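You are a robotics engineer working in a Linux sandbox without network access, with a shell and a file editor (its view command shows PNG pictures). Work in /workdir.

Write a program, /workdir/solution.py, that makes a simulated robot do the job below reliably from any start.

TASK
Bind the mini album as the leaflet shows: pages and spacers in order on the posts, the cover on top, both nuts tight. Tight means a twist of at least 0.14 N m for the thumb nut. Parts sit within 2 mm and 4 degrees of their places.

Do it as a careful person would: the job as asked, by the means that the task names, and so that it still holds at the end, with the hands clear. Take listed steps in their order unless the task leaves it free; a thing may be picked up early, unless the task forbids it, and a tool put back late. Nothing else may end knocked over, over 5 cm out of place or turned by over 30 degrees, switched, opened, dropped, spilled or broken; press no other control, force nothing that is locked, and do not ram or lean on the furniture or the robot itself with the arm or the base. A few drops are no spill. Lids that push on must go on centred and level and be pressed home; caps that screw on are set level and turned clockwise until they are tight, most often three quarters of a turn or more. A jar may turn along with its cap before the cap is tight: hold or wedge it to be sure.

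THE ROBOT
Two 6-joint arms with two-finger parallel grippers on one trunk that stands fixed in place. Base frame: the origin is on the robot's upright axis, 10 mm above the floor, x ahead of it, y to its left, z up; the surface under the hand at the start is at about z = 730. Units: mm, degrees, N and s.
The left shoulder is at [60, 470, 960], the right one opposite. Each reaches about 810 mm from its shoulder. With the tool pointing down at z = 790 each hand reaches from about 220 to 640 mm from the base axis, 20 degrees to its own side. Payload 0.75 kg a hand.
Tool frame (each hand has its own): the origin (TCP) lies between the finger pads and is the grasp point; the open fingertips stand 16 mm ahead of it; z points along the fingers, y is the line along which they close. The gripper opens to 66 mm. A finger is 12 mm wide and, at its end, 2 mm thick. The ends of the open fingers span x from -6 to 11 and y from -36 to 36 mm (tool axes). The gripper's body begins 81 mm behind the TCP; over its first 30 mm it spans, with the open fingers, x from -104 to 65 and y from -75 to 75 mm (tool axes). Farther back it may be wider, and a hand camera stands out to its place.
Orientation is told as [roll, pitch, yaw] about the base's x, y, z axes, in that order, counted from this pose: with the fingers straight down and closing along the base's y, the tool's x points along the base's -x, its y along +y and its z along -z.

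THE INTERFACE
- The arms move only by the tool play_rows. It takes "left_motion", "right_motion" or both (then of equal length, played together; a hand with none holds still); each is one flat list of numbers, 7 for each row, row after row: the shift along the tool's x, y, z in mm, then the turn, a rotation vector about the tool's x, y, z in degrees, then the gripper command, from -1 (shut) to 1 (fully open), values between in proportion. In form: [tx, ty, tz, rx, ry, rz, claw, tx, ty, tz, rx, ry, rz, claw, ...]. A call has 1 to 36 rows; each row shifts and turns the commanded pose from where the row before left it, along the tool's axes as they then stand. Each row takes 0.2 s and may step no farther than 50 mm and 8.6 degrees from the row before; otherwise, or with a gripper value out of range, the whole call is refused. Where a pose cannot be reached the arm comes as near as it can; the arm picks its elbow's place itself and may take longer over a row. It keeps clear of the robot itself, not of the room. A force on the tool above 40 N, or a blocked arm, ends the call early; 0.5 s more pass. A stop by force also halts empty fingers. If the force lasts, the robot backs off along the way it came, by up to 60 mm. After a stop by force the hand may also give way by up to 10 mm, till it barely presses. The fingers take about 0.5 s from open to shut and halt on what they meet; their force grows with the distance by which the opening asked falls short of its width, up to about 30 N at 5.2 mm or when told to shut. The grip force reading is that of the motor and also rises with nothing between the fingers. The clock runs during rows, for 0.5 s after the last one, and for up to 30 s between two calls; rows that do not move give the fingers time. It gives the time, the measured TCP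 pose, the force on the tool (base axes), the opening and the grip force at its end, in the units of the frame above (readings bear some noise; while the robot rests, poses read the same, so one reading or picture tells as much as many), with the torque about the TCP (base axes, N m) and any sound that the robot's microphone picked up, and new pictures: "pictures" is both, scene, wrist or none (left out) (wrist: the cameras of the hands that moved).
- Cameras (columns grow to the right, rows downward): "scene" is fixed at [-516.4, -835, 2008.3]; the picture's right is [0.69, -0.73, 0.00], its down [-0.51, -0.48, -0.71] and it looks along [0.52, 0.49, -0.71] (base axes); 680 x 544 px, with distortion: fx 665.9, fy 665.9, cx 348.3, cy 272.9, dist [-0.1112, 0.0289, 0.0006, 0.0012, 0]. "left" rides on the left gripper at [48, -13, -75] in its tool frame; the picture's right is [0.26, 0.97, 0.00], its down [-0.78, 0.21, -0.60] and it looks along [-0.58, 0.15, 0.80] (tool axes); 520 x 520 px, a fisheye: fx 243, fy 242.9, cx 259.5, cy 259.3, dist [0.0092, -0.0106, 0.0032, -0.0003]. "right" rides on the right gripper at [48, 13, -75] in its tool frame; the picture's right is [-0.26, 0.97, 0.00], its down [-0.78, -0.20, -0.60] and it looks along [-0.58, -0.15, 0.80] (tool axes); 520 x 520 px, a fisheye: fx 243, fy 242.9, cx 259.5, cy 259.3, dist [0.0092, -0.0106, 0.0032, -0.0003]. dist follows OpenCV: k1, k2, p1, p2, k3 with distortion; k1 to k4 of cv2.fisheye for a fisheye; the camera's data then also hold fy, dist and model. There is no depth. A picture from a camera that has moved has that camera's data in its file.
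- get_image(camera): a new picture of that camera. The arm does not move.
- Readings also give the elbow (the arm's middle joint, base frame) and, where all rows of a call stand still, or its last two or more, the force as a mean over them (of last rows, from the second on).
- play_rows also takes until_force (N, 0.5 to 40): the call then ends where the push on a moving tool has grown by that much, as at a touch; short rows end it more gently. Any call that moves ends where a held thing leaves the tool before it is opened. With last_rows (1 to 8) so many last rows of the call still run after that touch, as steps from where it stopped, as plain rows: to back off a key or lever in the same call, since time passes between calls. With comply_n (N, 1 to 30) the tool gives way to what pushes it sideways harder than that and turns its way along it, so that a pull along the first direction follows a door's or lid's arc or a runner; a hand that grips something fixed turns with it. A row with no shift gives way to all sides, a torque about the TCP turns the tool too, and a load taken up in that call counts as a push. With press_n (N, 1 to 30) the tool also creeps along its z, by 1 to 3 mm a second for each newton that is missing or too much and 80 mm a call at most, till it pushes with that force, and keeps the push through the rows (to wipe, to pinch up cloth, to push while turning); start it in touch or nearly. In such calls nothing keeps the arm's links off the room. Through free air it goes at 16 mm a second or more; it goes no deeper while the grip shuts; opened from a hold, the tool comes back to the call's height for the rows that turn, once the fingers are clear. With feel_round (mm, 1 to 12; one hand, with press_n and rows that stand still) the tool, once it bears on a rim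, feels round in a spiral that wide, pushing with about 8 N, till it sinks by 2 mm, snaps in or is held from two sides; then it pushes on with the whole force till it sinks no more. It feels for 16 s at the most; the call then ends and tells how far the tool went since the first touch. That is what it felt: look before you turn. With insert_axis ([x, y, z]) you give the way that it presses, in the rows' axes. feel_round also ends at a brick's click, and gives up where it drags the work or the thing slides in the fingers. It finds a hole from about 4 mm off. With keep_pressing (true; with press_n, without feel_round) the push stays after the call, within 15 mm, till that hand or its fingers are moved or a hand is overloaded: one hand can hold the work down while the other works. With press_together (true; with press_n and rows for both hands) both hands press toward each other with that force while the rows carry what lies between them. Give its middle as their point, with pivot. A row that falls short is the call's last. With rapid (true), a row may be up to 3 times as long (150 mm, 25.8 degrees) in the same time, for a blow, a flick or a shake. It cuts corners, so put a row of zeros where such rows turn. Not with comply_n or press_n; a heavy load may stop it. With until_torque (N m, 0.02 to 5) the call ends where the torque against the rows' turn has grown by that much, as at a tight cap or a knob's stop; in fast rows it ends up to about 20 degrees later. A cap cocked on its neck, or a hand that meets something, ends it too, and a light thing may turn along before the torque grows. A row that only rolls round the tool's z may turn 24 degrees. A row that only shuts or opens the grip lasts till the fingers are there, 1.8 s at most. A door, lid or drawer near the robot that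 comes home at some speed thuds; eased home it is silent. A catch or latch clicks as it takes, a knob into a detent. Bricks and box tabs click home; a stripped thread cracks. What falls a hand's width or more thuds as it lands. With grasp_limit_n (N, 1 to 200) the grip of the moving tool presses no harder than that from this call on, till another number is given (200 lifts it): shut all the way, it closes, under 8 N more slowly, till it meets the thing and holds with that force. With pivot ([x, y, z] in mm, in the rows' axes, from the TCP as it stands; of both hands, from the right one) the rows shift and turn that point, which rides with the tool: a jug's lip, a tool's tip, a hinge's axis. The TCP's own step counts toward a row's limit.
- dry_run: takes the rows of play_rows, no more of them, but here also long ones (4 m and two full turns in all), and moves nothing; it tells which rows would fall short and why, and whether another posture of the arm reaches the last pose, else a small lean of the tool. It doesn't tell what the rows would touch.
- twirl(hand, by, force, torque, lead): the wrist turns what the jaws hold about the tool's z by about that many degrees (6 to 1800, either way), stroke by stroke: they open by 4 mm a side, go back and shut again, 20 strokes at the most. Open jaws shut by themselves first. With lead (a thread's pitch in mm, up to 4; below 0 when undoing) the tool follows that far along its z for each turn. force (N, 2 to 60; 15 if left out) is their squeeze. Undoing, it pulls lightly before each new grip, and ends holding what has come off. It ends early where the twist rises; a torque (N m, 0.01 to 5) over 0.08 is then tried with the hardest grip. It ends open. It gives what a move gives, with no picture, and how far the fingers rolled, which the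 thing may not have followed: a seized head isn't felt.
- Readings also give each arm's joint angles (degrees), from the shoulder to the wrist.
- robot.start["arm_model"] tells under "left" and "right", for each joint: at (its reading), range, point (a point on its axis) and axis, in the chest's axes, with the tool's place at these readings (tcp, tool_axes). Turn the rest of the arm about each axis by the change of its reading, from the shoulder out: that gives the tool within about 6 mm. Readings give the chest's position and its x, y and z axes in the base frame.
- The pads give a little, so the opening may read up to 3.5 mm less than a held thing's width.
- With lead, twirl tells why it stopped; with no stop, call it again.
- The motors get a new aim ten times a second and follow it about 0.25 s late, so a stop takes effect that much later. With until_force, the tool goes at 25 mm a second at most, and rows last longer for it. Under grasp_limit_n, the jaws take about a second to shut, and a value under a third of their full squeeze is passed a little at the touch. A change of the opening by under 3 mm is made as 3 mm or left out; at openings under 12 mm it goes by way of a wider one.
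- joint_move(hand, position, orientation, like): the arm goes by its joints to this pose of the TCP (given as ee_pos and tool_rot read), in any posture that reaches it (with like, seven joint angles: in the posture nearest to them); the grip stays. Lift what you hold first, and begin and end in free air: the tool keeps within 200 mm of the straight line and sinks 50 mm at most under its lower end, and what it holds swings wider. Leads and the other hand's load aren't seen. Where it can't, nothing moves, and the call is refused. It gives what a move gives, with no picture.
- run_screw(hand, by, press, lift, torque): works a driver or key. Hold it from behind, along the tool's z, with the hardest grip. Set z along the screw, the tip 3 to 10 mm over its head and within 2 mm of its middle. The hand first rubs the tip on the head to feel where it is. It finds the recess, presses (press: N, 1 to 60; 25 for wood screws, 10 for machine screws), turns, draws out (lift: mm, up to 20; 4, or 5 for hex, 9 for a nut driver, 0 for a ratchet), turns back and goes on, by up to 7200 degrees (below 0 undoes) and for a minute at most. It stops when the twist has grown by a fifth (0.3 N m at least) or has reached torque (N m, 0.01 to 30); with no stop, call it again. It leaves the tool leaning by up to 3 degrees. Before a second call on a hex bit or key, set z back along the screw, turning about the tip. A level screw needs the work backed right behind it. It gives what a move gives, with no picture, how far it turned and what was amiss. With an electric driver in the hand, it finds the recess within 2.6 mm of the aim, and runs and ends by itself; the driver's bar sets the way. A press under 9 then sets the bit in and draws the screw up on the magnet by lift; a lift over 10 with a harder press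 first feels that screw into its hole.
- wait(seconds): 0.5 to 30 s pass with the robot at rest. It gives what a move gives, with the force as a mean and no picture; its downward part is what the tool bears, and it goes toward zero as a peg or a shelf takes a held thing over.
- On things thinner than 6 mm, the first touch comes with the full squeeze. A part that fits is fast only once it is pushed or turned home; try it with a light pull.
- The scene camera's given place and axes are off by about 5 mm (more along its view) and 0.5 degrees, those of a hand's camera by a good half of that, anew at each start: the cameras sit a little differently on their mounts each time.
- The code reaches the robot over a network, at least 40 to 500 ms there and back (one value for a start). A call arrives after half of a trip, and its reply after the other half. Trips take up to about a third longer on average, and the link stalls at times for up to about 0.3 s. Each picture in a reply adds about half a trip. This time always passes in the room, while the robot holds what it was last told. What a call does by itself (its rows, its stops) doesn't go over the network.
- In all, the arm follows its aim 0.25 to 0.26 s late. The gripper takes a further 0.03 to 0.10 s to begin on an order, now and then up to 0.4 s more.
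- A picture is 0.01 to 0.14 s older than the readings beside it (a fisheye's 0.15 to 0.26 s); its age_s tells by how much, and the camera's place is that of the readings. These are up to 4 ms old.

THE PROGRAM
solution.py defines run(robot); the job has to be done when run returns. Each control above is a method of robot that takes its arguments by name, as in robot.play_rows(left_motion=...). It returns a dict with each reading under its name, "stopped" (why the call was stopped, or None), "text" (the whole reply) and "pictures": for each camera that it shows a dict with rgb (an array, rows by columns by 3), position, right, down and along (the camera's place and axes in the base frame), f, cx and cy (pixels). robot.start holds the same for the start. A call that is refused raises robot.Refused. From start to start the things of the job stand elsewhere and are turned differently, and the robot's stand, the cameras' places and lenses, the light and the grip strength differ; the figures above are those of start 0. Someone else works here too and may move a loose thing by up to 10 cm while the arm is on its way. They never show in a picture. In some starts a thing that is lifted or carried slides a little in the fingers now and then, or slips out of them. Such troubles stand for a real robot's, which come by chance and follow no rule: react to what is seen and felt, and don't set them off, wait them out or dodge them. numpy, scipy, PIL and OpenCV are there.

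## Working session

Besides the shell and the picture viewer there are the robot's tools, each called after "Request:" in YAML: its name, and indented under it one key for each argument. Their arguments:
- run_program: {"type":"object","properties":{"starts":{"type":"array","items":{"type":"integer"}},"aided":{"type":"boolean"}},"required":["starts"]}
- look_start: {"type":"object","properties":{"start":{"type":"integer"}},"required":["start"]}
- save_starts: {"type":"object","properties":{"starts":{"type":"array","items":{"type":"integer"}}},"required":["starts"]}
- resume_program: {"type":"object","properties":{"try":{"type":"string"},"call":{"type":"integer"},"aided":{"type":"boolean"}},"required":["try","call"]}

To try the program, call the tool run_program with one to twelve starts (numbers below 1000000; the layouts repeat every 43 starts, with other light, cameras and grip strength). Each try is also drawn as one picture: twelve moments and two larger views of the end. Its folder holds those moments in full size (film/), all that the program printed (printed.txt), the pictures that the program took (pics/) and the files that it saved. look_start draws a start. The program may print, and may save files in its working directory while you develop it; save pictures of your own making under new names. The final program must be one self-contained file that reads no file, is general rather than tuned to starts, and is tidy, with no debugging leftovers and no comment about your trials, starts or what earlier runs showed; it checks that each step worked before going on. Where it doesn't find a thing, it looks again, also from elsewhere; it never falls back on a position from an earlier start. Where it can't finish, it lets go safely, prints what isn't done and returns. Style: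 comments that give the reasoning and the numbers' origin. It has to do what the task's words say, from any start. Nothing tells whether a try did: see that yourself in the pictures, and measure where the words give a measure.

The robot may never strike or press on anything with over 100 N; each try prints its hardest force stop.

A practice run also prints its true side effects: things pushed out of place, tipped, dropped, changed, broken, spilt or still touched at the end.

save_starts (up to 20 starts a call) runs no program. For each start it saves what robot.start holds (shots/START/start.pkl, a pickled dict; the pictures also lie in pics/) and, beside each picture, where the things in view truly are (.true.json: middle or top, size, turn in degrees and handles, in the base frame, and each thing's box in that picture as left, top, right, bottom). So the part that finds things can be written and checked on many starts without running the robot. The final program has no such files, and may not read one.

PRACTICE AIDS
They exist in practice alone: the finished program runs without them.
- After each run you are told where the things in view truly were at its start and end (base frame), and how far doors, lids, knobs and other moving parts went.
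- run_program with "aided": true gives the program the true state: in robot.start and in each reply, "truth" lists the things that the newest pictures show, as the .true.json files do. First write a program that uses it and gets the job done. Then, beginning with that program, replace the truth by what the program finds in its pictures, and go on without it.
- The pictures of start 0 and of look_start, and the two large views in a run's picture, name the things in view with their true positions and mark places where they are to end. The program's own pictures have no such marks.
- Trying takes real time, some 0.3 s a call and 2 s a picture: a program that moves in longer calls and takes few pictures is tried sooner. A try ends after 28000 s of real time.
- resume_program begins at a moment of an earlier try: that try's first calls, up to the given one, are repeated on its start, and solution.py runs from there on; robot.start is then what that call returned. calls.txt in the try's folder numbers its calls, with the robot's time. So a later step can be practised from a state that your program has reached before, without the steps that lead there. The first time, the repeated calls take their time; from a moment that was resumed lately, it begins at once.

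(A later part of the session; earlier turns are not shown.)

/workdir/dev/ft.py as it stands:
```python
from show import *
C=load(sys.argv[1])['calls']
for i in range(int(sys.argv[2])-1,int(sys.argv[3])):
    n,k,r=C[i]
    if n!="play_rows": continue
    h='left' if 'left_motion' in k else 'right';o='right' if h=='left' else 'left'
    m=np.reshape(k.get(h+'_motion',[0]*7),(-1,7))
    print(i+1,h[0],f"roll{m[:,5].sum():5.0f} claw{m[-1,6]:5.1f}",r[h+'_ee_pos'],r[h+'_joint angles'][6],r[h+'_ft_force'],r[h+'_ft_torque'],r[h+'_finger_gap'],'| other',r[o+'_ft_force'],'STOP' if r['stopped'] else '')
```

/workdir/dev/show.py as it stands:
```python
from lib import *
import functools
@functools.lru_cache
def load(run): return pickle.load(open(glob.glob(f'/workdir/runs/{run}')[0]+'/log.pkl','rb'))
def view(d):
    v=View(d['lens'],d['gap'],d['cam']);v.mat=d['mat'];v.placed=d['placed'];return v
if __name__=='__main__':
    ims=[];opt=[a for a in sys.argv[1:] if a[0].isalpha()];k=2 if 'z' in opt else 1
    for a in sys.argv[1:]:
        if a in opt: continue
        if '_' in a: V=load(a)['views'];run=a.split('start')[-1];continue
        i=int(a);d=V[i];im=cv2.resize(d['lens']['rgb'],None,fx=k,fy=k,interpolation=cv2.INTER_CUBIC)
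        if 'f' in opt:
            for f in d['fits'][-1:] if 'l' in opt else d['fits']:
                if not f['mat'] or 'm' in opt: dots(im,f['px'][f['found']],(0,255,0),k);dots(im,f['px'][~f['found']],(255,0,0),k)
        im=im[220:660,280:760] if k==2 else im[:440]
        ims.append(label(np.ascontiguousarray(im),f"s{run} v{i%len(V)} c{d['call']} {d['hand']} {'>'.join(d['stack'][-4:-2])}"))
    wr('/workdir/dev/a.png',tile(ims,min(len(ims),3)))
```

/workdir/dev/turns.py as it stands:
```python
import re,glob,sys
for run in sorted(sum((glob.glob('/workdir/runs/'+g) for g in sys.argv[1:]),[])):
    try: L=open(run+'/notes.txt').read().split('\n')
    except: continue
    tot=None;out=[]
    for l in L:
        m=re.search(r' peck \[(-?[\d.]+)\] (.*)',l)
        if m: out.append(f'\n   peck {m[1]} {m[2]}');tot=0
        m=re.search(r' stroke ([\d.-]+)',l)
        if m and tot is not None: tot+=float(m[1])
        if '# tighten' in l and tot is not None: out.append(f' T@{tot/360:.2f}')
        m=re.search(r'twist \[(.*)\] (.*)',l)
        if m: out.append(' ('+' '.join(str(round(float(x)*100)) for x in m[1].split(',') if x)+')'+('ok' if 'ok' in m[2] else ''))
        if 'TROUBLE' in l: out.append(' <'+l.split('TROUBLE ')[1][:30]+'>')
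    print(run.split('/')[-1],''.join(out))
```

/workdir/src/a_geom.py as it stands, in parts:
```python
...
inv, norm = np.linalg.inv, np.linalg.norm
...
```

Request:
run_program:
  starts: [0,22,9,15,18,20]

```text
start 0: the program ran to its end; ended at 686 s after 264 calls; force stops 0; side effects: none; picture: runs/041_start0/film.png
truly, at the start (base frame, mm): album back cover middle [405.0, -59.0, 763.0], turned -96.0 degrees; album page middle [428.0, -268.0, 750.0], turned -96.0 degrees; spacer strip middle [308.0, 158.0, 749.0], turned -96.0 degrees; album page middle [384.0, 149.0, 750.0], turned -96.0 degrees; spacer strip middle [263.0, -250.0, 749.0], turned -96.0 degrees; album page middle [474.0, 139.0, 749.0], turned -96.0 degrees; album front cover middle [342.0, -259.0, 749.0], turned -96.0 degrees; thumb nut middle [225.0, -124.0, 746.0], turned 36.0 degrees; thumb nut middle [516.0, -92.0, 739.0], turned 86.0 degrees; album project board middle [345.0, -53.0, 739.0], turned -96.0 degrees; scalloped mount middle [453.0, -653.0, 789.0], turned -96.0 degrees; tree layer middle [405.0, -648.0, 789.0], turned -96.0 degrees; grass layer middle [504.0, -659.0, 789.0], turned -96.0 degrees; album leaflet middle [698.0, -164.0, 863.0], turned -97.0 degrees; sky layer middle [548.0, -664.0, 789.0], turned -96.0 degrees; battery light bar middle [359.0, -643.0, 747.0], turned -96.0 degrees
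truly, at the end (base frame, mm): album back cover middle [296.0, -14.0, 755.0], turned -95.0 degrees; album page middle [292.0, -15.0, 745.0], turned -96.0 degrees; album page middle [292.0, -14.0, 752.0], turned -96.0 degrees; album page middle [292.0, -14.0, 756.0], turned -96.0 degrees; album front cover middle [296.0, -14.0, 759.0], turned -95.0 degrees; thumb nut middle [225.0, -123.0, 746.0], turned 36.0 degrees; thumb nut middle [319.0, 39.0, 767.0], turned 18.0 degrees; tree layer middle [405.0, -648.0, 789.0], turned -96.0 degrees; scalloped mount middle [453.0, -653.0, 789.0], turned -96.0 degrees; battery light bar middle [359.0, -643.0, 747.0], turned -96.0 degrees; grass layer middle [504.0, -659.0, 789.0], turned -96.0 degrees; sky layer middle [548.0, -664.0, 789.0], turned -96.0 degrees; album project board middle [345.0, -52.0, 739.0], turned -96.0 degrees; album leaflet middle [698.0, -164.0, 863.0], turned -97.0 degrees
Trying again: a nut is not where it was.
Trying again: a nut is not where it was.
Trying again: a nut is not where it was.
Trying again: a nut is not where it was.
Trying again: a nut is not where it was.
Trying again: a nut is not where it was.
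Trying again: a nut is not where it was.
Trying again: a nut is not where it was.
Not done: 1 of the 2 nuts not tight; a nut is not where it was.

start 22: the program ran to its end; ended at 422 s after 211 calls; force stops 0; side effects: none; picture: runs/041_start22/film.png
truly, at the start (base frame, mm): album back cover middle [376.0, -122.0, 759.0], turned -65.0 degrees; album page middle [671.0, -148.0, 755.0], turned -60.0 degrees; spacer strip middle [320.0, 122.0, 754.0], turned -60.0 degrees; album page middle [386.0, 160.0, 755.0], turned -60.0 degrees; spacer strip middle [527.0, -232.0, 754.0], turned -60.0 degrees; album page middle [464.0, 206.0, 754.0], turned -60.0 degrees; album front cover middle [596.0, -192.0, 754.0], turned -60.0 degrees; thumb nut middle [522.0, -116.0, 751.0], turned 122.0 degrees; thumb nut middle [528.0, 234.0, 744.0], turned -109.0 degrees; album project board middle [476.0, -25.0, 744.0], turned -60.0 degrees
truly, at the end (base frame, mm): album back cover middle [333.0, 10.0, 759.0], turned -59.0 degrees; album page middle [329.0, 8.0, 750.0], turned -59.0 degrees; spacer strip middle [328.0, 127.0, 754.0], turned -60.0 degrees; album page middle [432.0, -131.0, 747.0], turned -65.0 degrees; spacer strip middle [348.0, 19.0, 752.0], turned 121.0 degrees; album page middle [471.0, 211.0, 754.0], turned -60.0 degrees; album front cover middle [604.0, -187.0, 754.0], turned -60.0 degrees; thumb nut middle [529.0, -111.0, 751.0], turned 122.0 degrees; thumb nut middle [537.0, 240.0, 745.0], turned -68.0 degrees
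Trying again: the blue page is not seen in the fingers.
Trying again: the left arm was stopped (stopped in row 4 (left hand): the held thing left the tool; the commanded pose is now the measured one).
Trying again: a pose is out of reach.
Trying again: a pose is out of reach.
Trying again: a pose is out of reach.
Trying again: a pose is out of reach.
Trying again: a pose is out of reach.
Trying again: the right arm was stopped (stopped in row 7 (right hand): the held thing left the tool; the commanded pose is now the measured one).
Trying again: a pose is out of reach.
Not done: the yellow page is not on the posts; the second spacer is not on the posts; the green page is not on the posts; the front cover is not on the posts; 2 of the 2 nuts not tight; a pose is out of reach.

start 9: the program ran to its end; ended at 908 s after 390 calls; force stops 0; side effects: none; picture: runs/041_start9/film.png
truly, at the start (base frame, mm): album back cover middle [455.0, -7.0, 776.0], turned -103.0 degrees; album page middle [453.0, -217.0, 764.0], turned -103.0 degrees; spacer strip middle [385.0, 220.0, 762.0], turned -103.0 degrees; album page middle [459.0, 203.0, 764.0], turned -103.0 degrees; spacer strip middle [291.0, -179.0, 762.0], turned -103.0 degrees; album page middle [547.0, 182.0, 762.0], turned -103.0 degrees; album front cover middle [369.0, -197.0, 762.0], turned -103.0 degrees; thumb nut middle [573.0, -7.0, 753.0], turned 114.0 degrees; thumb nut middle [569.0, -157.0, 750.0], turned 93.0 degrees; album project board middle [396.0, 7.0, 752.0], turned -103.0 degrees; album leaflet middle [729.0, -46.0, 876.0], turned -101.0 degrees
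truly, at the end (base frame, mm): album back cover middle [267.0, 9.0, 768.0], turned -108.0 degrees; album page middle [263.0, 10.0, 759.0], turned -109.0 degrees; album page middle [263.0, 10.0, 765.0], turned -108.0 degrees; album page middle [263.0, 10.0, 769.0], turned -108.0 degrees; album front cover middle [267.0, 9.0, 772.0], turned -108.0 degrees; thumb nut middle [301.0, 56.0, 780.0], turned -40.0 degrees; thumb nut middle [266.0, -49.0, 780.0], turned -61.0 degrees; tree layer middle [385.0, -591.0, 803.0], turned -103.0 degrees; scalloped mount middle [431.0, -602.0, 803.0], turned -103.0 degrees; battery light bar middle [339.0, -581.0, 761.0], turned -103.0 degrees; grass layer middle [481.0, -614.0, 803.0], turned -103.0 degrees; sky layer middle [525.0, -624.0, 803.0], turned -103.0 degrees; album project board middle [396.0, 7.0, 752.0], turned -103.0 degrees; light box case middle [362.0, -796.0, 806.0], turned -103.0 degrees
Trying again: the left arm was stopped (stopped in row 5 (left hand): the held thing left the tool; the commanded pose is now the measured one).
The album is bound and both nuts are tight.

start 15: the program ran to its end; ended at 765 s after 373 calls; force stops 0; side effects: none; picture: runs/041_start15/film.png
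truly, at the start (base frame, mm): album back cover middle [513.0, 95.0, 768.0], turned -77.0 degrees; album page middle [604.0, -95.0, 755.0], turned -77.0 degrees; spacer strip middle [351.0, 268.0, 754.0], turned -77.0 degrees; album page middle [426.0, 285.0, 755.0], turned -77.0 degrees; spacer strip middle [442.0, -132.0, 754.0], turned -77.0 degrees; album page middle [513.0, 305.0, 754.0], turned -77.0 degrees; album front cover middle [520.0, -114.0, 754.0], turned -77.0 degrees; thumb nut middle [355.0, -44.0, 751.0], turned 75.0 degrees; thumb nut middle [354.0, -100.0, 751.0], turned 178.0 degrees; album project board middle [455.0, 82.0, 744.0], turned -77.0 degrees
truly, at the end (base frame, mm): album back cover middle [347.0, -9.0, 760.0], turned -80.0 degrees; album page middle [344.0, -10.0, 750.0], turned -80.0 degrees; spacer strip middle [365.0, -6.0, 758.0], turned -81.0 degrees; album page middle [344.0, -9.0, 756.0], turned -81.0 degrees; spacer strip middle [365.0, -6.0, 752.0], turned -80.0 degrees; album page middle [344.0, -9.0, 761.0], turned -80.0 degrees; album front cover middle [348.0, -9.0, 764.0], turned -81.0 degrees; thumb nut middle [356.0, 48.0, 772.0], turned 33.0 degrees; thumb nut middle [374.0, -60.0, 772.0], turned 167.0 degrees; battery light bar middle [656.0, -466.0, 752.0], turned -78.0 degrees; album project board middle [455.0, 82.0, 744.0], turned -77.0 degrees; tree layer middle [702.0, -456.0, 794.0], turned -78.0 degrees; scalloped mount middle [749.0, -446.0, 794.0], turned -78.0 degrees
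Trying again: the album is not where it was.
The album is bound and both nuts are tight.

start 18: the program ran to its end; ended at 736 s after 363 calls; force stops 0; side effects: none; picture: runs/041_start18/film.png
truly, at the start (base frame, mm): album back cover middle [519.0, -136.0, 763.0], turned -101.0 degrees; album page middle [525.0, -346.0, 751.0], turned -101.0 degrees; spacer strip middle [440.0, 88.0, 749.0], turned -101.0 degrees; album page middle [515.0, 74.0, 751.0], turned -101.0 degrees; spacer strip middle [362.0, -314.0, 749.0], turned -101.0 degrees; album page middle [603.0, 56.0, 749.0], turned -101.0 degrees; album front cover middle [440.0, -330.0, 749.0], turned -101.0 degrees; thumb nut middle [673.0, -103.0, 738.0], turned -139.0 degrees; thumb nut middle [623.0, -203.0, 740.0], turned -36.0 degrees; album project board middle [460.0, -125.0, 739.0], turned -101.0 degrees
truly, at the end (base frame, mm): album back cover middle [363.0, 9.0, 755.0], turned -103.0 degrees; album page middle [359.0, 10.0, 746.0], turned -103.0 degrees; album page middle [359.0, 10.0, 752.0], turned -103.0 degrees; album page middle [359.0, 10.0, 757.0], turned -103.0 degrees; album front cover middle [363.0, 9.0, 759.0], turned -103.0 degrees; thumb nut middle [393.0, 59.0, 768.0], turned -112.0 degrees; thumb nut middle [368.0, -48.0, 768.0], turned -117.0 degrees; album project board middle [459.0, -125.0, 739.0], turned -101.0 degrees; battery light bar middle [426.0, -714.0, 748.0], turned -101.0 degrees; tree layer middle [472.0, -723.0, 790.0], turned -101.0 degrees; scalloped mount middle [519.0, -732.0, 790.0], turned -101.0 degrees; grass layer middle [569.0, -742.0, 790.0], turned -101.0 degrees
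Trying again: a nut is not where it was.
The album is bound and both nuts are tight.

start 20: the program ran to its end; ended at 574 s after 284 calls; force stops 0; side effects: none; picture: runs/041_start20/film.png
truly, at the start (base frame, mm): album back cover middle [517.0, -1.0, 766.0], turned -99.0 degrees; album page middle [533.0, -210.0, 754.0], turned -99.0 degrees; spacer strip middle [429.0, 220.0, 752.0], turned -99.0 degrees; album page middle [505.0, 209.0, 754.0], turned -99.0 degrees; spacer strip middle [368.0, -185.0, 752.0], turned -99.0 degrees; album page middle [594.0, 195.0, 752.0], turned -99.0 degrees; album front cover middle [447.0, -197.0, 752.0], turned -99.0 degrees; thumb nut middle [642.0, -80.0, 740.0], turned 60.0 degrees; thumb nut middle [363.0, 291.0, 749.0], turned -176.0 degrees; album project board middle [458.0, 8.0, 742.0], turned -99.0 degrees
truly, at the end (base frame, mm): album back cover middle [333.0, -1.0, 758.0], turned -103.0 degrees; album page middle [330.0, 0.0, 749.0], turned -102.0 degrees; spacer strip middle [351.0, -5.0, 756.0], turned -103.0 degrees; album page middle [330.0, 0.0, 755.0], turned -103.0 degrees; spacer strip middle [351.0, -5.0, 750.0], turned -103.0 degrees; album page middle [330.0, 0.0, 759.0], turned -102.0 degrees; album front cover middle [333.0, -1.0, 762.0], turned -102.0 degrees; thumb nut middle [339.0, -59.0, 770.0], turned -4.0 degrees; thumb nut middle [363.0, 49.0, 770.0], turned 107.0 degrees; battery light bar middle [454.0, -587.0, 751.0], turned -99.0 degrees; tree layer middle [500.0, -594.0, 793.0], turned -99.0 degrees; scalloped mount middle [547.0, -601.0, 793.0], turned -99.0 degrees; grass layer middle [598.0, -609.0, 793.0], turned -99.0 degrees; sky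 layer middle [642.0, -616.0, 793.0], turned -99.0 degrees
The album is bound and both nuts are tight.
```

```bash
cd /workdir; grep -vE 'held|down|  nut |stroke|regrasp|holder|^\S+ \S+ {8}|album|hover|peck|low' runs/041_start0/notes.txt | tail -32 | cut -c1-170; (cd dev; python turns.py '041*' | cut -c1-260)
```

```text
[c238 v86] TROUBLE a nut is not where it was ['run', 'work', 'g', 'add_nut', 'fetch_nut', 'examine']
[c241 v88]   spot [  83.48 -112.24    7.  ] 0.97 1.26 303.34
[c241 v88]   nuts [(array([-85.92, -35.86,  28.5 ]), 0), (array([  83.48, -112.24,    7.  ]), np.float64(1.06))]
[c241 v88] # add_nut
[c241 v88] # add_nut
[c243 v89]   examine 1 None None 0
[c243 v89] TROUBLE a nut is not where it was ['run', 'work', 'g', 'add_nut', 'fetch_nut', 'examine']
[c246 v91]   spot [  83.77 -112.26    7.  ] 1.00 1.27 303.33
[c246 v91]   nuts [(array([-87.02, -36.5 ,  28.5 ]), 0), (array([  83.77, -112.26,    7.  ]), np.float64(1.07))]
[c246 v91] # add_nut
[c246 v91] # add_nut
[c248 v92]   examine 1 None None 0
[c248 v92] TROUBLE a nut is not where it was ['run', 'work', 'g', 'add_nut', 'fetch_nut', 'examine']
[c251 v94]   spot [  83.45 -112.33    7.  ] 1.00 1.26 304.06
[c251 v94]   nuts [(array([-85.61, -35.83,  28.5 ]), 0), (array([  83.45, -112.33,    7.  ]), np.float64(1.06))]
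[c251 v94] # add_nut
[c251 v94] # add_nut
[c253 v95]   examine 1 None None 0
[c253 v95] TROUBLE a nut is not where it was ['run', 'work', 'g', 'add_nut', 'fetch_nut', 'examine']
[c256 v97]   spot [  83.53 -111.97    7.  ] 1.00 1.25 303.21
[c256 v97]   nuts [(array([-86.96, -36.87,  28.5 ]), 0), (array([  83.53, -111.97,    7.  ]), np.float64(1.05))]
[c256 v97] # add_nut
[c256 v97] # add_nut
[c258 v98]   examine 1 None None 0
[c258 v98] TROUBLE a nut is not where it was ['run', 'work', 'g', 'add_nut', 'fetch_nut', 'examine']
[c261 v100]   spot [  83.88 -112.2     7.  ] 1.00 1.26 303.56
[c261 v100]   nuts [(array([-85.64, -36.03,  28.5 ]), 0), (array([  83.88, -112.2 ,    7.  ]), np.float64(1.06))]
[c261 v100] # add_nut
[c261 v100] # add_nut
[c263 v101]   examine 1 None None 0
[c263 v101] TROUBLE a nut is not where it was ['run', 'work', 'g', 'add_nut', 'fetch_nut', 'examine']
[c264 v101] cpu 11.82
041_start0 
   peck -4.16 [-0.43 -0.22 -4.16  0.06 -0.21  0.12] T@6.19 (9 9 12 16 13 19 22 20 25 24) (23 27 23 28)ok <a nut is not where it was ['ru> <a nut is not where it was ['ru> <a nut is not where it was ['ru> <a nut is not where it was ['ru> <a nut is not where it 
041_start15  <the album is not where it was >
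   peck -5.15 [ 3.62 -0.14 -5.15 -0.22 -1.04  0.02] T@5.90 (13 14 21 19 25 23 21 28 35)ok
   peck -5.45 [ 0.78 -0.08 -5.45 -0.09 -0.08  0.29] T@6.07 (14 13 19 22 21 23 22 25 23 29) (24 31 33)ok
041_start18  <a nut is not where it was ['ru>
   peck -5.14 [ 0.23  1.02 -5.14  0.03 -0.19 -0.1 ] T@5.88 (12 7 17 17 21 23 19 30 25 33)ok
   peck -5.8 [ 1.61  4.78 -5.8   0.85  0.   -0.32] T@5.89 (13 20 18 25 18 25 28 24 28)ok
041_start20 
   peck -4.53 [-0.82  0.12 -4.53  0.1  -0.17 -0.18] T@5.87 (12 16 17 20 18 20 18 19 24 26) (24 24 23 31 26)ok
   peck -4.93 [-0.91 -0.13 -4.93  0.29 -0.27  0.08] T@5.99 (28 24 28)ok
041_start22  <the blue page is not seen in t> <the left arm was stopped (stop> <a pose is out of reach ['run',> <a pose is out of reach ['run',> <a pose is out of reach ['run',> <a pose is out of reach ['run',> <a pose is out of reach ['run',> <the right arm w
041_start9  <the left arm was stopped (stop>
   peck -6.54 [ 3.65  1.7  -6.54  0.29 -0.26  0.21] T@6.24 (24 18 23 21 16 24 15 12 16 18) (18 19 24 16 22 16 19 12 19 11) (13 13 16 22 25 32)ok
   peck -4.55 [-0.52  0.03 -4.55 -0.04  0.1   0.16] T@6.04 (2 5 13 5 19 9 15 22 10 26) (17 22 24 23 23 20 16 14 3 15) (13 12 16 17 25 22 19 21 14 7) (15 11 9 9 23 33)ok
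```

```bash
cd /workdir; grep -vE 'down|  nut |stroke|regrasp|holder|^\S+ \S+ {8}|album|hover|peck|low|spot' runs/041_start22/notes.txt | sed -n 12,90p | cut -c1-190
```

```text
[c4 v1]   nuts [(array([102.  ,  -5.71,   7.  ]), np.float64(1.19)), (array([-196.54,  176.71,   -2.  ]), np.float64(0.67))]
[c4 v1] # lay_back_cover
[c4 v1] site [ -96. -120.    0.] 547.80 [ -96. -120.    0.] 547.80 690.97 [  33.11 -135.29    0.      0.      0.     -5.41]
[c4 v1]   plan back cover 7.90 ('right', array([  30.43, -135.03,   -2.5 ,    0.  ,    0.  ,  174.59]), array([ -96., -120.,    0.,    0.,    0.,    0.]))
[c5 v2]   locate back cover 0.87 0.83 133.13 [ 0.02  0.18 -0.13 -0.05 -0.01 -0.08]
[c6 v3]   locate back cover 0.84 0.77 136.21 [-0.    0.01 -0.18  0.01  0.01 -0.  ]
[c10 v3]   at [ 0.35 -2.06  0.07 -0.38  0.32  0.01]
[c11 v4]   held 0.84 0.76 [-1.76  2.01  0.69  0.62  0.54  0.12]
[c13 v5]   held 0.89 0.81 [-0.03  0.   -0.01 -0.16 -0.05 -0.03]
[c17 v6]   locate back cover 0.87 0.78 127.67 [-1.19 -0.25 -0.14 -0.   -0.03 -0.05]
[c17 v6] site [ -96. -120.    0.] 548.31 [ -96. -120.    0.] 548.31 548.09 [ -96.1  -117.98    0.      0.      0.     -0.13]
[c17 v6] # add_layer
[c17 v6]   plan blue page inf None
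[c17 v6]   plan blue page 80.09 ('right', array([255.96,  83.89,   7.66,  32.84, -32.86,  85.54]), array([ 184., -112.,    0.,    0.,    0.,    0.]))
[c18 v7]   locate blue page 0.89 0.86 146.39 [-0.07 -0.93  0.22 -0.01  0.06  0.16]
[c19 v8]   locate blue page 0.60 0.40 51.64 [ 1.9  -0.42  0.09  0.01 -0.01 -0.45]
[c19 v8]   locate blue page 0.65 0.53 56.08 [ 1.71 -1.65  1.24  1.49  0.27 -0.4 ]
[c23 v8]   at [-0.21  1.2  -0.54 -0.02  0.04 -0.21]
[c24 v9]   held 0.47 0.45 [-2.18  0.36  0.59 -1.59 -0.06  0.14]
[c24 v9]   held 0.50 0.46 [-2.27  0.14  0.63 -1.65 -0.13 -0.13]
[c24 v9] TROUBLE the blue page is not seen in the fingers ['run', 'work', 'g', 'add_layer', 'bring_layer', 'relay', 'carry', 'pick', 'look', 'held_part']
[c29 v10]   locate blue page 0.78 0.59 169.91 [-2.87 -0.01 -0.3  -0.06  0.03  0.76]
[c31 v11]   locate back cover 0.88 0.77 118.29 [ 0.15 -0.05  0.06 -0.02  0.   -0.02]
[c31 v11] # lay_back_cover
[c31 v11] site [ -96. -120.    0.] 552.43 [ -96. -120.    0.] 552.43 552.16 [ -95.94 -118.04    0.      0.      0.     -0.14]
[c31 v11] # add_layer
[c31 v11]   plan blue page inf None
[c31 v11]   plan blue page 78.86 ('right', array([254.05,  82.22,  10.68,  29.79, -28.75,  87.05]), array([ 200., -112.,    0.,    0.,    0.,    0.]))
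[c33 v12]   locate blue page 0.66 0.43 107.97 [-1.48 -0.37 -0.1   0.06 -0.01  0.32]
[c33 v12]   locate blue page 0.80 0.79 131.93 [ 0.    3.83 -2.67  2.71 -0.21 -0.12]
[c34 v13]   locate blue page 0.41 0.40 36.32 [-0.14 -4.19  0.03 -0.04  0.01 -0.  ]
[c34 v13]   locate blue page 0.84 0.76 70.92 [-0.14 -1.27  0.25 -3.02  0.06 -0.25]
[c39 v13]   at [-2.12  1.14 -1.49 -0.04  0.38  0.09]
[c40 v14]   held 0.84 0.71 [-1.72  0.46 -0.87 -1.1  -0.2  -0.68]
[c42 v15]   held 0.73 0.50 [ 0.67  1.11 -0.05  1.11  0.63  1.47]
[c45 v16]   locate blue page 0.99 0.98 222.56 [-0.97 -0.01  0.08 -0.07  0.01 -0.95]
[c45 v16]   plan blue page 7.24 ('right', array([ 196.32, -111.48,   -2.5 ,    0.  ,    0.  ,  178.91]), array([ -95.94, -118.04,   38.7 ,    0.  ,    0.  ,   -0.14]))
[c46 v17]   locate blue page 1.00 0.99 227.95 [-0.04  0.04 -0.06  0.01 -0.03 -0.04]
[c47 v18]   locate blue page 0.94 0.85 215.00 [-0.1  -0.01 -0.18  0.   -0.03 -0.  ]
[c48 v18]   at [0.96 0.63 0.4  0.22 0.12 0.23]
[c49 v19]   held 0.91 0.77 [-0.44  0.9   0.03  0.08 -0.07 -0.08]
[c50 v19] # thread
[c51 v20]   held 0.84 0.82 [-0.03 -0.02  0.06 -0.07 -0.09  0.01]
[c52 v21]   held 0.91 0.81 [ 0.05  0.01  0.04  0.07  0.14 -0.  ]
[c57 v22]   held 0.93 0.82 [ 0.08 -0.01  0.11 -0.02  0.03  0.01]
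[c69 v23] LAYER blue page [ 0.05 -0.19 -0.04  0.07  0.02 -0.04]
[c69 v23] # add_layer
[c69 v23]   plan first spacer 11.23 ('right', array([208.29, -59.81,   5.5 ,   0.  ,   0.  ,   0.04]), array([ -98.56,  -99.49,   38.7 ,   -0.  ,   -0.  , -179.57]))
[c70 v24]   locate first spacer 1.00 0.98 115.96 [-0.42 -0.32  0.03  0.   -0.03 -0.02]
[c71 v25]   locate first spacer 1.00 0.98 115.94 [ 0.03  0.01  0.1   0.01 -0.08  0.04]
[c72 v25]   at [-0.42  0.62 -0.54  0.07  0.06 -0.11]
[c73 v26]   held 0.97 0.95 [ 0.22  0.65 -0.44  0.81 -0.29 -0.15]
[c74 v26] # thread
[c75 v27]   held 1.00 0.96 [ 0.05 -0.05 -1.42 -0.89  0.22 -0.01]
[c76 v28]   held 0.95 0.92 [ 0.05  0.17 -0.69 -0.71 -0.38 -0.13]
[c84 v29]   held 0.84 0.52 [ 0.57 -0.06  0.08  1.17  1.21  0.35]
[c92 v30] LAYER first spacer [-1.45 -0.18 -0.31 -1.51  0.3  -0.51]
[c92 v30] # add_layer
[c98 v32]   at [ 0.29  0.52 -0.97 -0.16  0.27  0.4 ]
[c99 v33]   held 0.97 0.93 [-1.34  0.53 -0.39 -0.32  0.15 -0.06]
[c100 v33] # thread
[c101 v34]   held 0.97 0.96 [-0.02  0.02 -5.12 -0.01 -0.79  0.28]
[c102 v35]   held 0.91 0.81 [ 0.1  -0.02 -0.04 -0.12  0.16 -0.01]
[c107 v36]   held 0.92 0.82 [ 0.11 -0.    0.18  0.16 -2.55  0.05]
[c109 v36]    !! play_rows stopped in row 4 (left hand): the held thing left the tool; the commanded pose is now the measured one {'stopped in row 4 (left hand)': 'the held thing left the to
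[c110 v37] # add_layer
[c114 v39]   at [-0.55 -0.3  -0.04  0.04  0.1  -0.17]
[c115 v40]   held 0.91 0.80 [-0.27  0.46 -0.58  0.06 -0.02  1.32]
[c117 v41]   held 0.92 0.81 [-0.11  0.05 -0.13  0.24 -0.19 -0.08]
[c124 v44]   at [-0.13 -0.28 -0.27 -0.1   0.06 -0.17]
[c125 v45]   held 0.93 0.81 [-0.35  0.24 -0.24  0.1   0.01  0.71]
[c126 v45] # thread
[c126 v45] TROUBLE a pose is out of reach ['run', 'work', 'g', 'add_layer', 'bring_layer', 'g', 'thread', 'travel', 'move']
[c133 v47] # add_layer
[c139 v49]   at [ 0.22 -2.06  0.8  -0.36  0.1   0.09]
[c140 v50]   held 0.95 0.85 [-0.02  1.28  0.63  0.24  0.05  0.  ]
[c141 v50] # thread
[c141 v50] TROUBLE a pose is out of reach ['run', 'work', 'g', 'add_layer', 'bring_layer', 'g', 'thread', 'travel', 'move']
[c148 v52] # add_layer
```

```bash
cd /workdir; awk -F'[c ]' '$2>=92 && $2<=135' runs/041_start22/notes.txt | cut -c1-200; cd dev; python show.py 041_start22 8 9 13 34 36 37 f l
```

```text
[c92 v30] LAYER first spacer [-1.45 -0.18 -0.31 -1.51  0.3  -0.51]
[c92 v30] # add_layer
[c92 v30]   plan yellow page 0.87 ('left', array([-202.36,   16.61,    5.5 ,    0.  ,    0.  ,   -0.03]), array([-100.96, -115.08,   38.7 ,    0.  ,    0.  ,    0.62]))
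[c94 v31]   locate yellow page 1.00 0.99 226.38 [-0.08 -0.42  0.19 -0.03 -0.04  0.02]
[c95 v32]   locate yellow page 0.97 0.90 220.99 [ 0.01 -0.03  0.16 -0.02 -0.02  0.03]
[c98 v32]   at [ 0.29  0.52 -0.97 -0.16  0.27  0.4 ]
[c99 v33]   held 0.97 0.93 [-1.34  0.53 -0.39 -0.32  0.15 -0.06]
[c100 v33] # thread
[c101 v34]   held 0.97 0.96 [-0.02  0.02 -5.12 -0.01 -0.79  0.28]
[c101 v34]   album 0.87 0.72 [-0.05  0.56  0.05  0.   -0.02 -0.36]
[c102 v35]   held 0.91 0.81 [ 0.1  -0.02 -0.04 -0.12  0.16 -0.01]
[c104 v35]   hover [-0.51 -1.   -0.41  0.19  0.28 -0.39]
[c105 v35]    down 4 -1.50 2.34
[c106 v35]    down 4 -3.50 -0.43
[c107 v36]   held 0.92 0.82 [ 0.11 -0.    0.18  0.16 -2.55  0.05]
[c107 v36]  peck [-5.14 -0.93] [-0.19 -0.61 -3.17  0.44 -2.19 -0.23]
[c109 v36]    !! play_rows stopped in row 4 (left hand): the held thing left the tool; the commanded pose is now the measured one {'stopped in row 4 (left hand)': 'the held thing left the tool; the co
[c109 v36] TROUBLE the left arm was stopped (stopped in row 4 (left hand): the held thing left the tool; the commanded pose is now the measured one) ['run', 'work', 'g', 'add_layer', 'bring_layer', 'g
[c110 v37]   locate yellow page 0.22 0.19 50.80 [-1.52  0.57  0.    0.   -0.    0.52]
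[c110 v37]   locate yellow page 0.70 0.59 158.83 [-7.55 10.71 17.71 33.64 -0.11  0.69]
[c110 v37] # add_layer
[c110 v37]   plan yellow page 90.49 ('right', array([ -69.46, -102.61,   24.83,    0.15,   51.89, -171.63]), array([  72., -104.,    0.,    0.,    0.,    0.]))
[c112 v38]   locate yellow page 0.96 0.94 191.69 [-0.1  -0.01 -0.03 -0.02  0.09 -0.2 ]
[c113 v39]   locate yellow page 0.98 0.98 213.61 [ 0.08  0.01 -0.05 -0.03  0.11 -0.07]
[c114 v39]   at [-0.55 -0.3  -0.04  0.04  0.1  -0.17]
[c115 v40]   held 0.91 0.80 [-0.27  0.46 -0.58  0.06 -0.02  1.32]
[c117 v41]   held 0.92 0.81 [-0.11  0.05 -0.13  0.24 -0.19 -0.08]
[c120 v42]   locate yellow page 1.00 0.99 219.71 [ 0.21  0.24 -0.03  0.01  0.02  0.05]
[c120 v42]   plan yellow page 6.57 ('right', array([  69.43, -106.26,   -2.5 ,    0.  ,    0.  ,  179.82]), array([-101.01, -114.52,   38.7 ,    0.  ,    0.  ,    0.26]))
[c121 v43]   locate yellow page 1.00 0.99 226.96 [ 0.02 -0.01  0.07  0.03  0.02  0.  ]
[c122 v44]   locate yellow page 0.97 0.92 220.96 [ 0.01  0.01 -0.01  0.03  0.01  0.02]
[c124 v44]   at [-0.13 -0.28 -0.27 -0.1   0.06 -0.17]
[c125 v45]   held 0.93 0.81 [-0.35  0.24 -0.24  0.1   0.01  0.71]
[c126 v45] # thread
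[c126 v45] TROUBLE a pose is out of reach ['run', 'work', 'g', 'add_layer', 'bring_layer', 'g', 'thread', 'travel', 'move']
[c131 v46]   locate yellow page 1.00 0.99 216.00 [ 0.48 -0.03  0.09 -0.01  0.02 -0.04]
[c133 v47]   album 0.89 0.68 [-1.08 -0.47  0.01  0.    0.    0.46]
[c133 v47] # add_layer
[c133 v47]   plan yellow page 6.60 ('right', array([  69.42, -106.48,   -2.5 ,   -0.  ,   -0.  , -179.63]), array([-102.1 , -114.99,   38.7 ,    0.  ,    0.  ,    0.72]))
[c135 v48]   locate yellow page 1.00 0.99 226.98 [ 0.13 -0.11  0.07  0.02 -0.   -0.02]
```

View /workdir/dev/a.png

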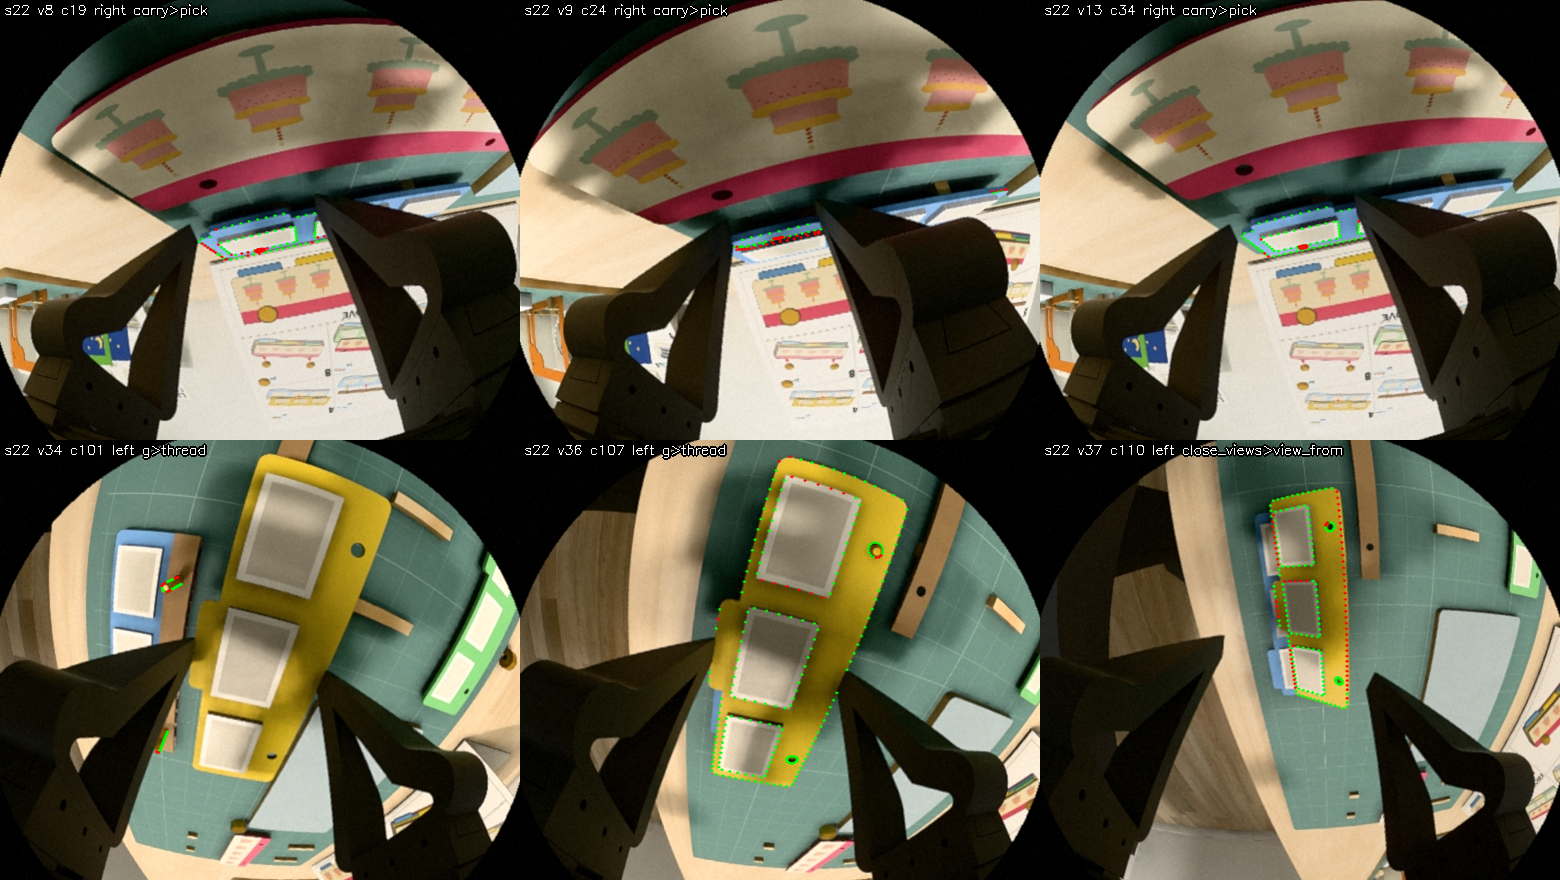

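```bash
cd /workdir/dev; python ft.py 041_start22 17 45 | cut -c1-150; cat > m1.py <<'EOF'
from show import *
L=load(sys.argv[1])
for i,d in enumerate(L['views'][:int(sys.argv[2])]):
    if d['mat'] is None: continue
    tip=inv(d['mat'])@d['cam'];e=tip[:3,3]-d['guess'][:3,3]
    if norm(e)>2.5 and i>1: print(i,d['call'],d['hand'],d['placed'],e,tip[:3,3],d['stack'][-4:-2])
EOF
python m1.py 041_start22 100
```

```text
17 r roll   -0 claw  0.8 [337.8, -2.2, 820.8] -56.4 [-0.1, -2.0, -5.0] [0.17, -0.18, 0.0] 60.5 | other [7.6, -3.9, 2.8] 
18 r roll   86 claw  0.7 [664.3, -225.5, 805.7] -22.2 [-8.5, -2.1, 3.6] [-0.07, 0.23, 0.09] 55.4 | other [8.1, -3.3, 0.9] 
19 r roll    0 claw  0.7 [671.5, -214.7, 766.8] -23.2 [-12.0, -4.2, 5.0] [-0.1, 0.24, 0.06] 55.4 | other [7.5, -3.0, 1.6] 
20 r roll    0 claw  0.7 [673.5, -212.2, 769.4] -25.9 [3.3, 0.7, 2.7] [-0.04, 0.23, 0.14] 55.4 | other [8.0, -2.9, 1.0] 
21 r roll    0 claw  0.7 [671.2, -215.7, 765.1] -24.7 [4.9, 1.5, 0.4] [0.01, 0.23, 0.11] 55.4 | other [7.3, -2.6, 1.9] 
22 r roll   -0 claw  0.7 [670.6, -218.8, 763.1] -25.4 [6.0, 2.6, -0.3] [-0.04, 0.21, 0.1] 55.4 | other [7.8, -2.9, 1.3] 
23 r roll   -0 claw  0.7 [680.2, -211.2, 759.6] -25.0 [-12.0, -3.9, 4.4] [-0.04, 0.11, 0.11] 55.4 | other [7.6, -2.4, 1.4] 
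24 r roll    0 claw -1.0 [680.7, -210.7, 759.8] -25.4 [-6.3, -1.0, 3.8] [-0.07, 0.25, 0.12] 38.5 | other [7.7, -2.7, 1.7] 
25 r roll    0 claw -1.0 [679.5, -211.9, 783.4] -23.3 [-10.7, -3.8, 4.1] [-0.09, 0.23, 0.11] 38.5 | other [8.4, -3.0, 1.2] 
26 r roll    0 claw -1.0 [681.1, -210.6, 762.8] -25.5 [-8.9, -2.7, 4.6] [-0.08, 0.23, 0.11] 38.5 | other [8.1, -2.7, 1.6] 
27 r roll    0 claw  0.5 [682.1, -210.4, 763.4] -25.5 [-6.7, -2.9, 4.4] [-0.05, 0.22, 0.13] 50.6 | other [7.6, -3.2, 2.3] 
28 r roll   -0 claw  0.5 [679.8, -211.0, 828.9] -19.3 [13.7, 4.7, -5.1] [0.06, -0.23, -0.1] 50.6 | other [7.8, -2.9, 2.1] 
29 r roll  -15 claw  1.0 [638.9, -195.8, 867.6] -30.5 [-12.6, -5.0, -1.0] [0.12, -0.17, -0.12] 65.5 | other [8.1, -3.2, 0.9] 
30 r roll    1 claw  1.0 [328.4, -371.8, 975.5] -25.7 [7.8, 3.1, 0.2] [0.13, -0.21, 0.0] 65.5 | other [7.6, -2.6, 1.4] 
31 l roll   37 claw  1.0 [327.5, -3.7, 858.4] -19.8 [-8.2, 14.1, -1.3] [-0.25, -0.14, 0.03] 66.1 | other [6.9, 3.7, -0.1] 
32 l roll  -36 claw  1.0 [344.8, 399.1, 952.8] -32.5 [6.9, -1.8, -0.9] [-0.12, -0.25, 0.03] 66.1 | other [7.8, 3.0, -0.6] 
33 r roll   17 claw  0.7 [669.2, -219.0, 807.0] -15.9 [-7.6, -2.1, 3.4] [-0.08, 0.24, 0.06] 55.6 | other [7.9, -3.0, -0.8] 
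34 r roll   -0 claw  0.7 [675.0, -212.6, 770.4] -20.4 [4.2, 0.6, 1.9] [-0.09, 0.23, 0.11] 55.6 | other [8.1, -2.9, -1.2] 
35 r roll    0 claw  0.7 [670.9, -214.5, 766.0] -18.8 [-10.5, -4.1, 3.4] [0.06, -0.17, -0.07] 55.6 | other [7.2, -2.8, -0.6] 
36 r roll    0 claw  0.7 [671.4, -214.3, 765.3] -17.7 [-13.0, -4.4, 3.6] [0.07, -0.22, -0.04] 55.6 | other [7.7, -3.6, -0.3] 
37 r roll   -0 claw  0.7 [672.8, -213.7, 765.7] -17.6 [-13.9, -4.6, 3.7] [0.08, -0.2, -0.05] 55.6 | other [8.2, -2.4, -0.3] 
38 r roll   -0 claw  0.7 [679.8, -209.3, 760.5] -14.6 [-15.2, -6.5, 3.7] [0.14, -0.2, -0.06] 55.6 | other [8.0, -3.1, 0.3] 
39 r roll   -0 claw  0.7 [680.5, -208.3, 760.0] -13.9 [-10.2, -4.9, 3.2] [-0.07, 0.26, 0.04] 55.6 | other [7.6, -2.8, -0.5] 
40 r roll    0 claw -1.0 [681.2, -208.0, 759.9] -13.7 [-11.4, -4.3, 4.2] [0.07, -0.14, -0.06] 38.5 | other [8.1, -2.5, -0.8] 
41 r roll   -0 claw -1.0 [680.3, -208.9, 783.9] -12.8 [13.3, 4.5, -5.5] [0.07, -0.17, -0.04] 38.5 | other [8.5, -3.3, -0.9] 
42 r roll   -0 claw -1.0 [494.6, -312.8, 786.4] -131.9 [-4.8, -0.7, 3.2] [-0.18, 0.12, -0.13] 38.5 | other [7.7, -1.6, 0.1] 
43 r roll    1 claw -1.0 [497.0, -313.8, 769.3] -143.0 [-6.5, -3.6, 5.7] [0.15, -0.08, 0.1] 38.5 | other [9.0, -2.6, -0.3] 
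44 r roll    0 claw  0.5 [497.8, -314.7, 769.4] -142.8 [-6.1, -2.9, 5.2] [0.01, 0.04, -0.05] 50.2 | other [7.8, -3.2, -1.3] 
45 r roll   -0 claw  0.5 [487.1, -313.6, 825.2] -71.8 [0.5, 0.2, -4.6] [0.16, 0.15, 0.12] 50.6 | other [8.3, -2.5, -0.1] 
4 11 right True [ 0.44 -8.92 -0.38] [  28.47 -141.5    -0.22] ['carry', 'pick']
5 13 right True [1.18 2.19 0.9 ] [ -94.04 -118.96   22.9 ] ['carry', 'put']
6 17 right True [0.8  1.73 2.84] [ -98.64 -114.28   58.17] ['carry', 'put']
7 18 right True [  9.53 -13.4    2.93] [259.45  62.3   53.06] ['carry', 'pick']
11 31 left True [  1.43 -10.45  -0.55] [ -94.93 -125.53   99.51] ['close_views', 'view_from']
15 42 right True [-0.54 -4.04  0.87] [ 249.19 -141.53   23.01] ['carry', 'put']
31 94 left True [-10.91  -7.93   5.03] [-215.37    9.38   54.81] ['bring_layer', 'pick']
32 95 left True [ 1.05 -2.46 -0.25] [-199.59   17.77   16.31] ['bring_layer', 'pick']
```

```bash
cd /workdir; for s in 15 18 9; do grep -B5 -A6 TROUBLE runs/041_start$s/notes.txt | cut -c1-170; echo; done
```

```text
[c129 v55]   at [ 1.04 -0.67 -0.03  0.12 -0.02 -0.26]
[c130 v56]   held 0.99 0.98 [ 0.25 -0.09  0.19 -0.24 -0.09 -0.02]
[c131 v56] # thread
[c132 v57]   held 0.94 0.91 [-0.01  0.    0.04 -0.06 -0.04 -0.01]
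[c132 v57]   album not seen 0.55 0.31 27.94
[c132 v57] TROUBLE the album is not where it was ['run', 'work', 'g', 'add_layer', 'bring_layer', 'g', 'thread']
[c137 v58]   locate green page 0.99 0.98 212.93 [-0.17  0.09 -0.05 -0.02  0.    0.01]
[c138 v59]   album 0.90 0.71 [ 0.1   0.15  0.08  0.   -0.01 -0.13]
[c138 v59] # add_layer
[c138 v59]   plan green page 3.56 ('left', array([-201.54,  109.22,    5.5 ,    0.  ,    0.  ,    0.12]), array([  52.53, -125.74,   38.7 ,    0.  ,    0.  ,   -0.31]))
[c139 v60]   locate green page 0.99 0.95 226.00 [ 0.11  0.14  0.06 -0.02 -0.02  0.04]
[c140 v61]   locate green page 0.96 0.88 219.99 [ 0.03 -0.06  0.06 -0.03 -0.04 -0.01]

[c181 v67]   nut 1.03 [-61.26 203.55  -2.  ] [-0.1 -0.6  0. ]
[c183 v67]   at [-0.59 -0.09 -0.6  -0.01  0.22  0.24]
[c184 v68]   nut 0.48 [-4.26  0.3   4.57] [0.58 0.3  0.  ]
[c186 v69]   nut 0.64 [-9.24  1.31  4.57] [-4.41  1.31  0.  ]
[c193 v72]   examine 3 [-254.13 -110.54  -16.88] [0.34 0.9  0.27] -0.63
[c193 v72] TROUBLE a nut is not where it was ['run', 'work', 'g', 'add_nut', 'fetch_nut', 'examine']
[c194 v73]   album 0.91 0.78 [-0.48 -0.57  0.51  0.02  0.    0.07]
[c195 v74]   spot [ 49.11 180.07  -2.  ] 0.77 0.41 383.84
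[c197 v75]   spot [ 46.39 174.65  -2.  ] 0.88 0.66 357.69
[c197 v75]   spot [ -20.49 -223.02   -2.  ] 0.22 -0.81 312.35
[c199 v76]   spot [ 50.11 177.35  -2.  ] 0.80 0.45 380.59
[c201 v77]   spot [ 47.05 173.69  -2.  ] 0.93 0.75 318.46

[c59 v24]   locate yellow page 0.99 0.98 225.93 [ 0.11 -0.04  0.16 -0.01 -0.04 -0.1 ]
[c60 v25]   locate yellow page 0.96 0.89 219.99 [-0.   -0.    0.12 -0.01 -0.01  0.03]
[c65 v25]   at [-0.31  0.71  0.91  0.03 -0.08 -0.06]
[c66 v26]   held 0.97 0.93 [ 0.02  0.27  0.46  0.44 -0.06  0.1 ]
[c67 v26]    !! play_rows stopped in row 5 (left hand): the held thing left the tool; the commanded pose is now the measured one {'stopped in row 5 (left hand)': 'the hel
[c67 v26] TROUBLE the left arm was stopped (stopped in row 5 (left hand): the held thing left the tool; the commanded pose is now the measured one) ['run', 'work', 'g', '
[c69 v27]   locate yellow page 0.72 0.55 157.99 [-1.62  2.2   0.23  0.04  0.05 -0.1 ]
[c70 v28]   album 0.91 0.75 [ 0.02 -0.61  0.11 -0.   -0.02  0.19]
[c70 v28] # add_layer
[c70 v28]   plan yellow page 5.61 ('left', array([-204.03,   18.85,   -2.27,    0.04,    0.05,   -0.02]), array([  23.03, -115.24,   38.7 ,    0.  ,    0.  ,    0.12]))
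[c71 v29]   locate yellow page 0.37 0.37 84.84 [ 9.91 -2.18  0.14 -0.02 -0.01  0.02]
[c71 v29]   locate yellow page 1.00 0.98 226.97 [ 1.74 -1.78  8.17 -0.2  -0.1  -0.03]
```

```bash
cd /workdir; awk -F'[c ]' '$2>=170 && $2<=230' runs/041_start18/notes.txt | cut -c1-200; cd dev; python show.py 041_start15 57 041_start18 68 69 70 72 041_start9 27 f l
```

```text
[c170 v62]    down 4 -5.42 1.02
[c171 v62]    down 3 -5.42 0.95
[c172 v62]    down 2 -5.42 1.08
[c173 v62]    down 1 -5.42 -0.91
[c176 v63] LAYER front cover [ 2.26  2.15  0.68 -0.12  0.2  -0.11]
[c176 v63] # add_nut
[c179 v65]   examine 2 [-62.31 205.39  -2.86] [0.05 0.06 1.  ] 1.25
[c179 v65]   plan thumb nut inf None
[c179 v65]   plan thumb nut 82.39 ('right', array([-65.36, 209.46,  -1.77,  49.31, -24.66, 119.05]), array([-260.  , -124.  ,    0.  ,    0.  ,   -0.  ,   73.69]))
[c180 v66]   nut 1.21 [-61.16 204.15  -2.  ] [ 1.14 -1.24 -0.  ]
[c181 v67]   nut 1.03 [-61.26 203.55  -2.  ] [-0.1 -0.6  0. ]
[c183 v67]   at [-0.59 -0.09 -0.6  -0.01  0.22  0.24]
[c184 v68]   nut 0.48 [-4.26  0.3   4.57] [0.58 0.3  0.  ]
[c186 v69]   nut 0.64 [-9.24  1.31  4.57] [-4.41  1.31  0.  ]
[c193 v72]   examine 3 [-254.13 -110.54  -16.88] [0.34 0.9  0.27] -0.63
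[c193 v72] TROUBLE a nut is not where it was ['run', 'work', 'g', 'add_nut', 'fetch_nut', 'examine']
[c194 v73]   album 0.91 0.78 [-0.48 -0.57  0.51  0.02  0.    0.07]
[c195 v74]   spot [ 49.11 180.07  -2.  ] 0.77 0.41 383.84
[c197 v75]   spot [ 46.39 174.65  -2.  ] 0.88 0.66 357.69
[c197 v75]   spot [ -20.49 -223.02   -2.  ] 0.22 -0.81 312.35
[c199 v76]   spot [ 50.11 177.35  -2.  ] 0.80 0.45 380.59
[c201 v77]   spot [ 47.05 173.69  -2.  ] 0.93 0.75 318.46
[c201 v77]   spot [ -19.67 -107.39   28.  ] 0.37 0.14 325.66
[c201 v77]   spot [100.11  19.78   7.  ] 0.23 -0.73 238.92
[c203 v78]   spot [-213.35 -108.2     7.  ] 1.00 1.44 207.70
[c203 v78]   spot [ 49.19 180.15  -2.  ] 0.68 0.20 423.27
[c203 v78]   spot [-84.56   0.04  15.  ] 0.25 -0.73 239.47
[c203 v78]   spot [ 8.1   0.77 15.  ] 0.25 -0.77 281.01
[c203 v78]   nuts [(array([ 46.39, 174.65,  -2.  ]), np.float64(1.47)), (array([-213.35, -108.2 ,    7.  ]), np.float64(1.24))]
[c203 v78] # add_nut
[c206 v81]   examine 3 [-213.72 -107.88    7.33] [-0.   -0.12  0.99] 1.34
[c206 v81]   plan thumb nut 3.12 ('left', array([-212.77, -107.59,    3.  ,    0.  ,    0.  ,   16.87]), array([-213.72, -107.88,    0.  ,    0.  ,    0.  ,   36.87]))
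[c207 v82]   nut 1.39 [-213.82 -108.61    7.  ] [-0.09 -0.74  0.  ]
[c208 v83]   nut 1.31 [-213.7 -108.3    7. ] [0.12 0.31 0.  ]
[c212 v83]   at [-0.54 -1.41 -1.82 -0.34  0.32 -0.15]
[c213 v84]   nut 0.93 [-2.27  0.17  5.87] [-0.82  0.17 -0.  ]
[c214 v84] # thread
[c215 v85]   nut 1.02 [-2.38 -0.21  5.87] [-0.11 -0.21 -0.  ]
[c215 v85]   album 0.92 0.81 [ 0.6   0.41  0.22  0.   -0.01 -0.17]
[c216 v86]   nut 1.04 [-2.37 -0.42  5.87] [ 0.01 -0.42  0.  ]
[c217 v86]   hover [ 1.17  0.55  4.37  0.34 -0.25 -0.11]
[c218 v86]    down 4 1.07 2.16
[c219 v86]    down 4 -1.50 1.98
[c220 v86]    down 4 -3.50 -1.14
[c221 v87]   nut 0.95 [-2.32 -0.42  5.87] [ 0.05 -0.42  0.  ]
[c221 v87]  peck [-5.14] [ 0.23  1.02 -5.14  0.03 -0.19 -0.1 ]
[c222 v87] steady 42.85 [ -49.67 -126.89   27.3   -71.41   -3.01 -160.38]
[c227 v88]   pressed [ 1.39 -2.11 -2.28 -0.24 -0.56  0.03] [0.6, 2.5, 15.8]
[c227 v88] # screw
[c228 v88]  stroke 99.70 25.79 0.03 17.60
[c229 v89]   album 0.93 0.91 [ 0.86  0.73  0.07 -0.02  0.   -1.06]
[c229 v89]   nut 1.19 [-163.66  -99.22   32.79] [0.52 0.14 0.  ]
[c229 v89]   holder [61.96 -4.92 20.88] -1.23
[c229 v89]   regrasp [-0.88  2.17 -4.74  0.   -0.87  0.  ]
```

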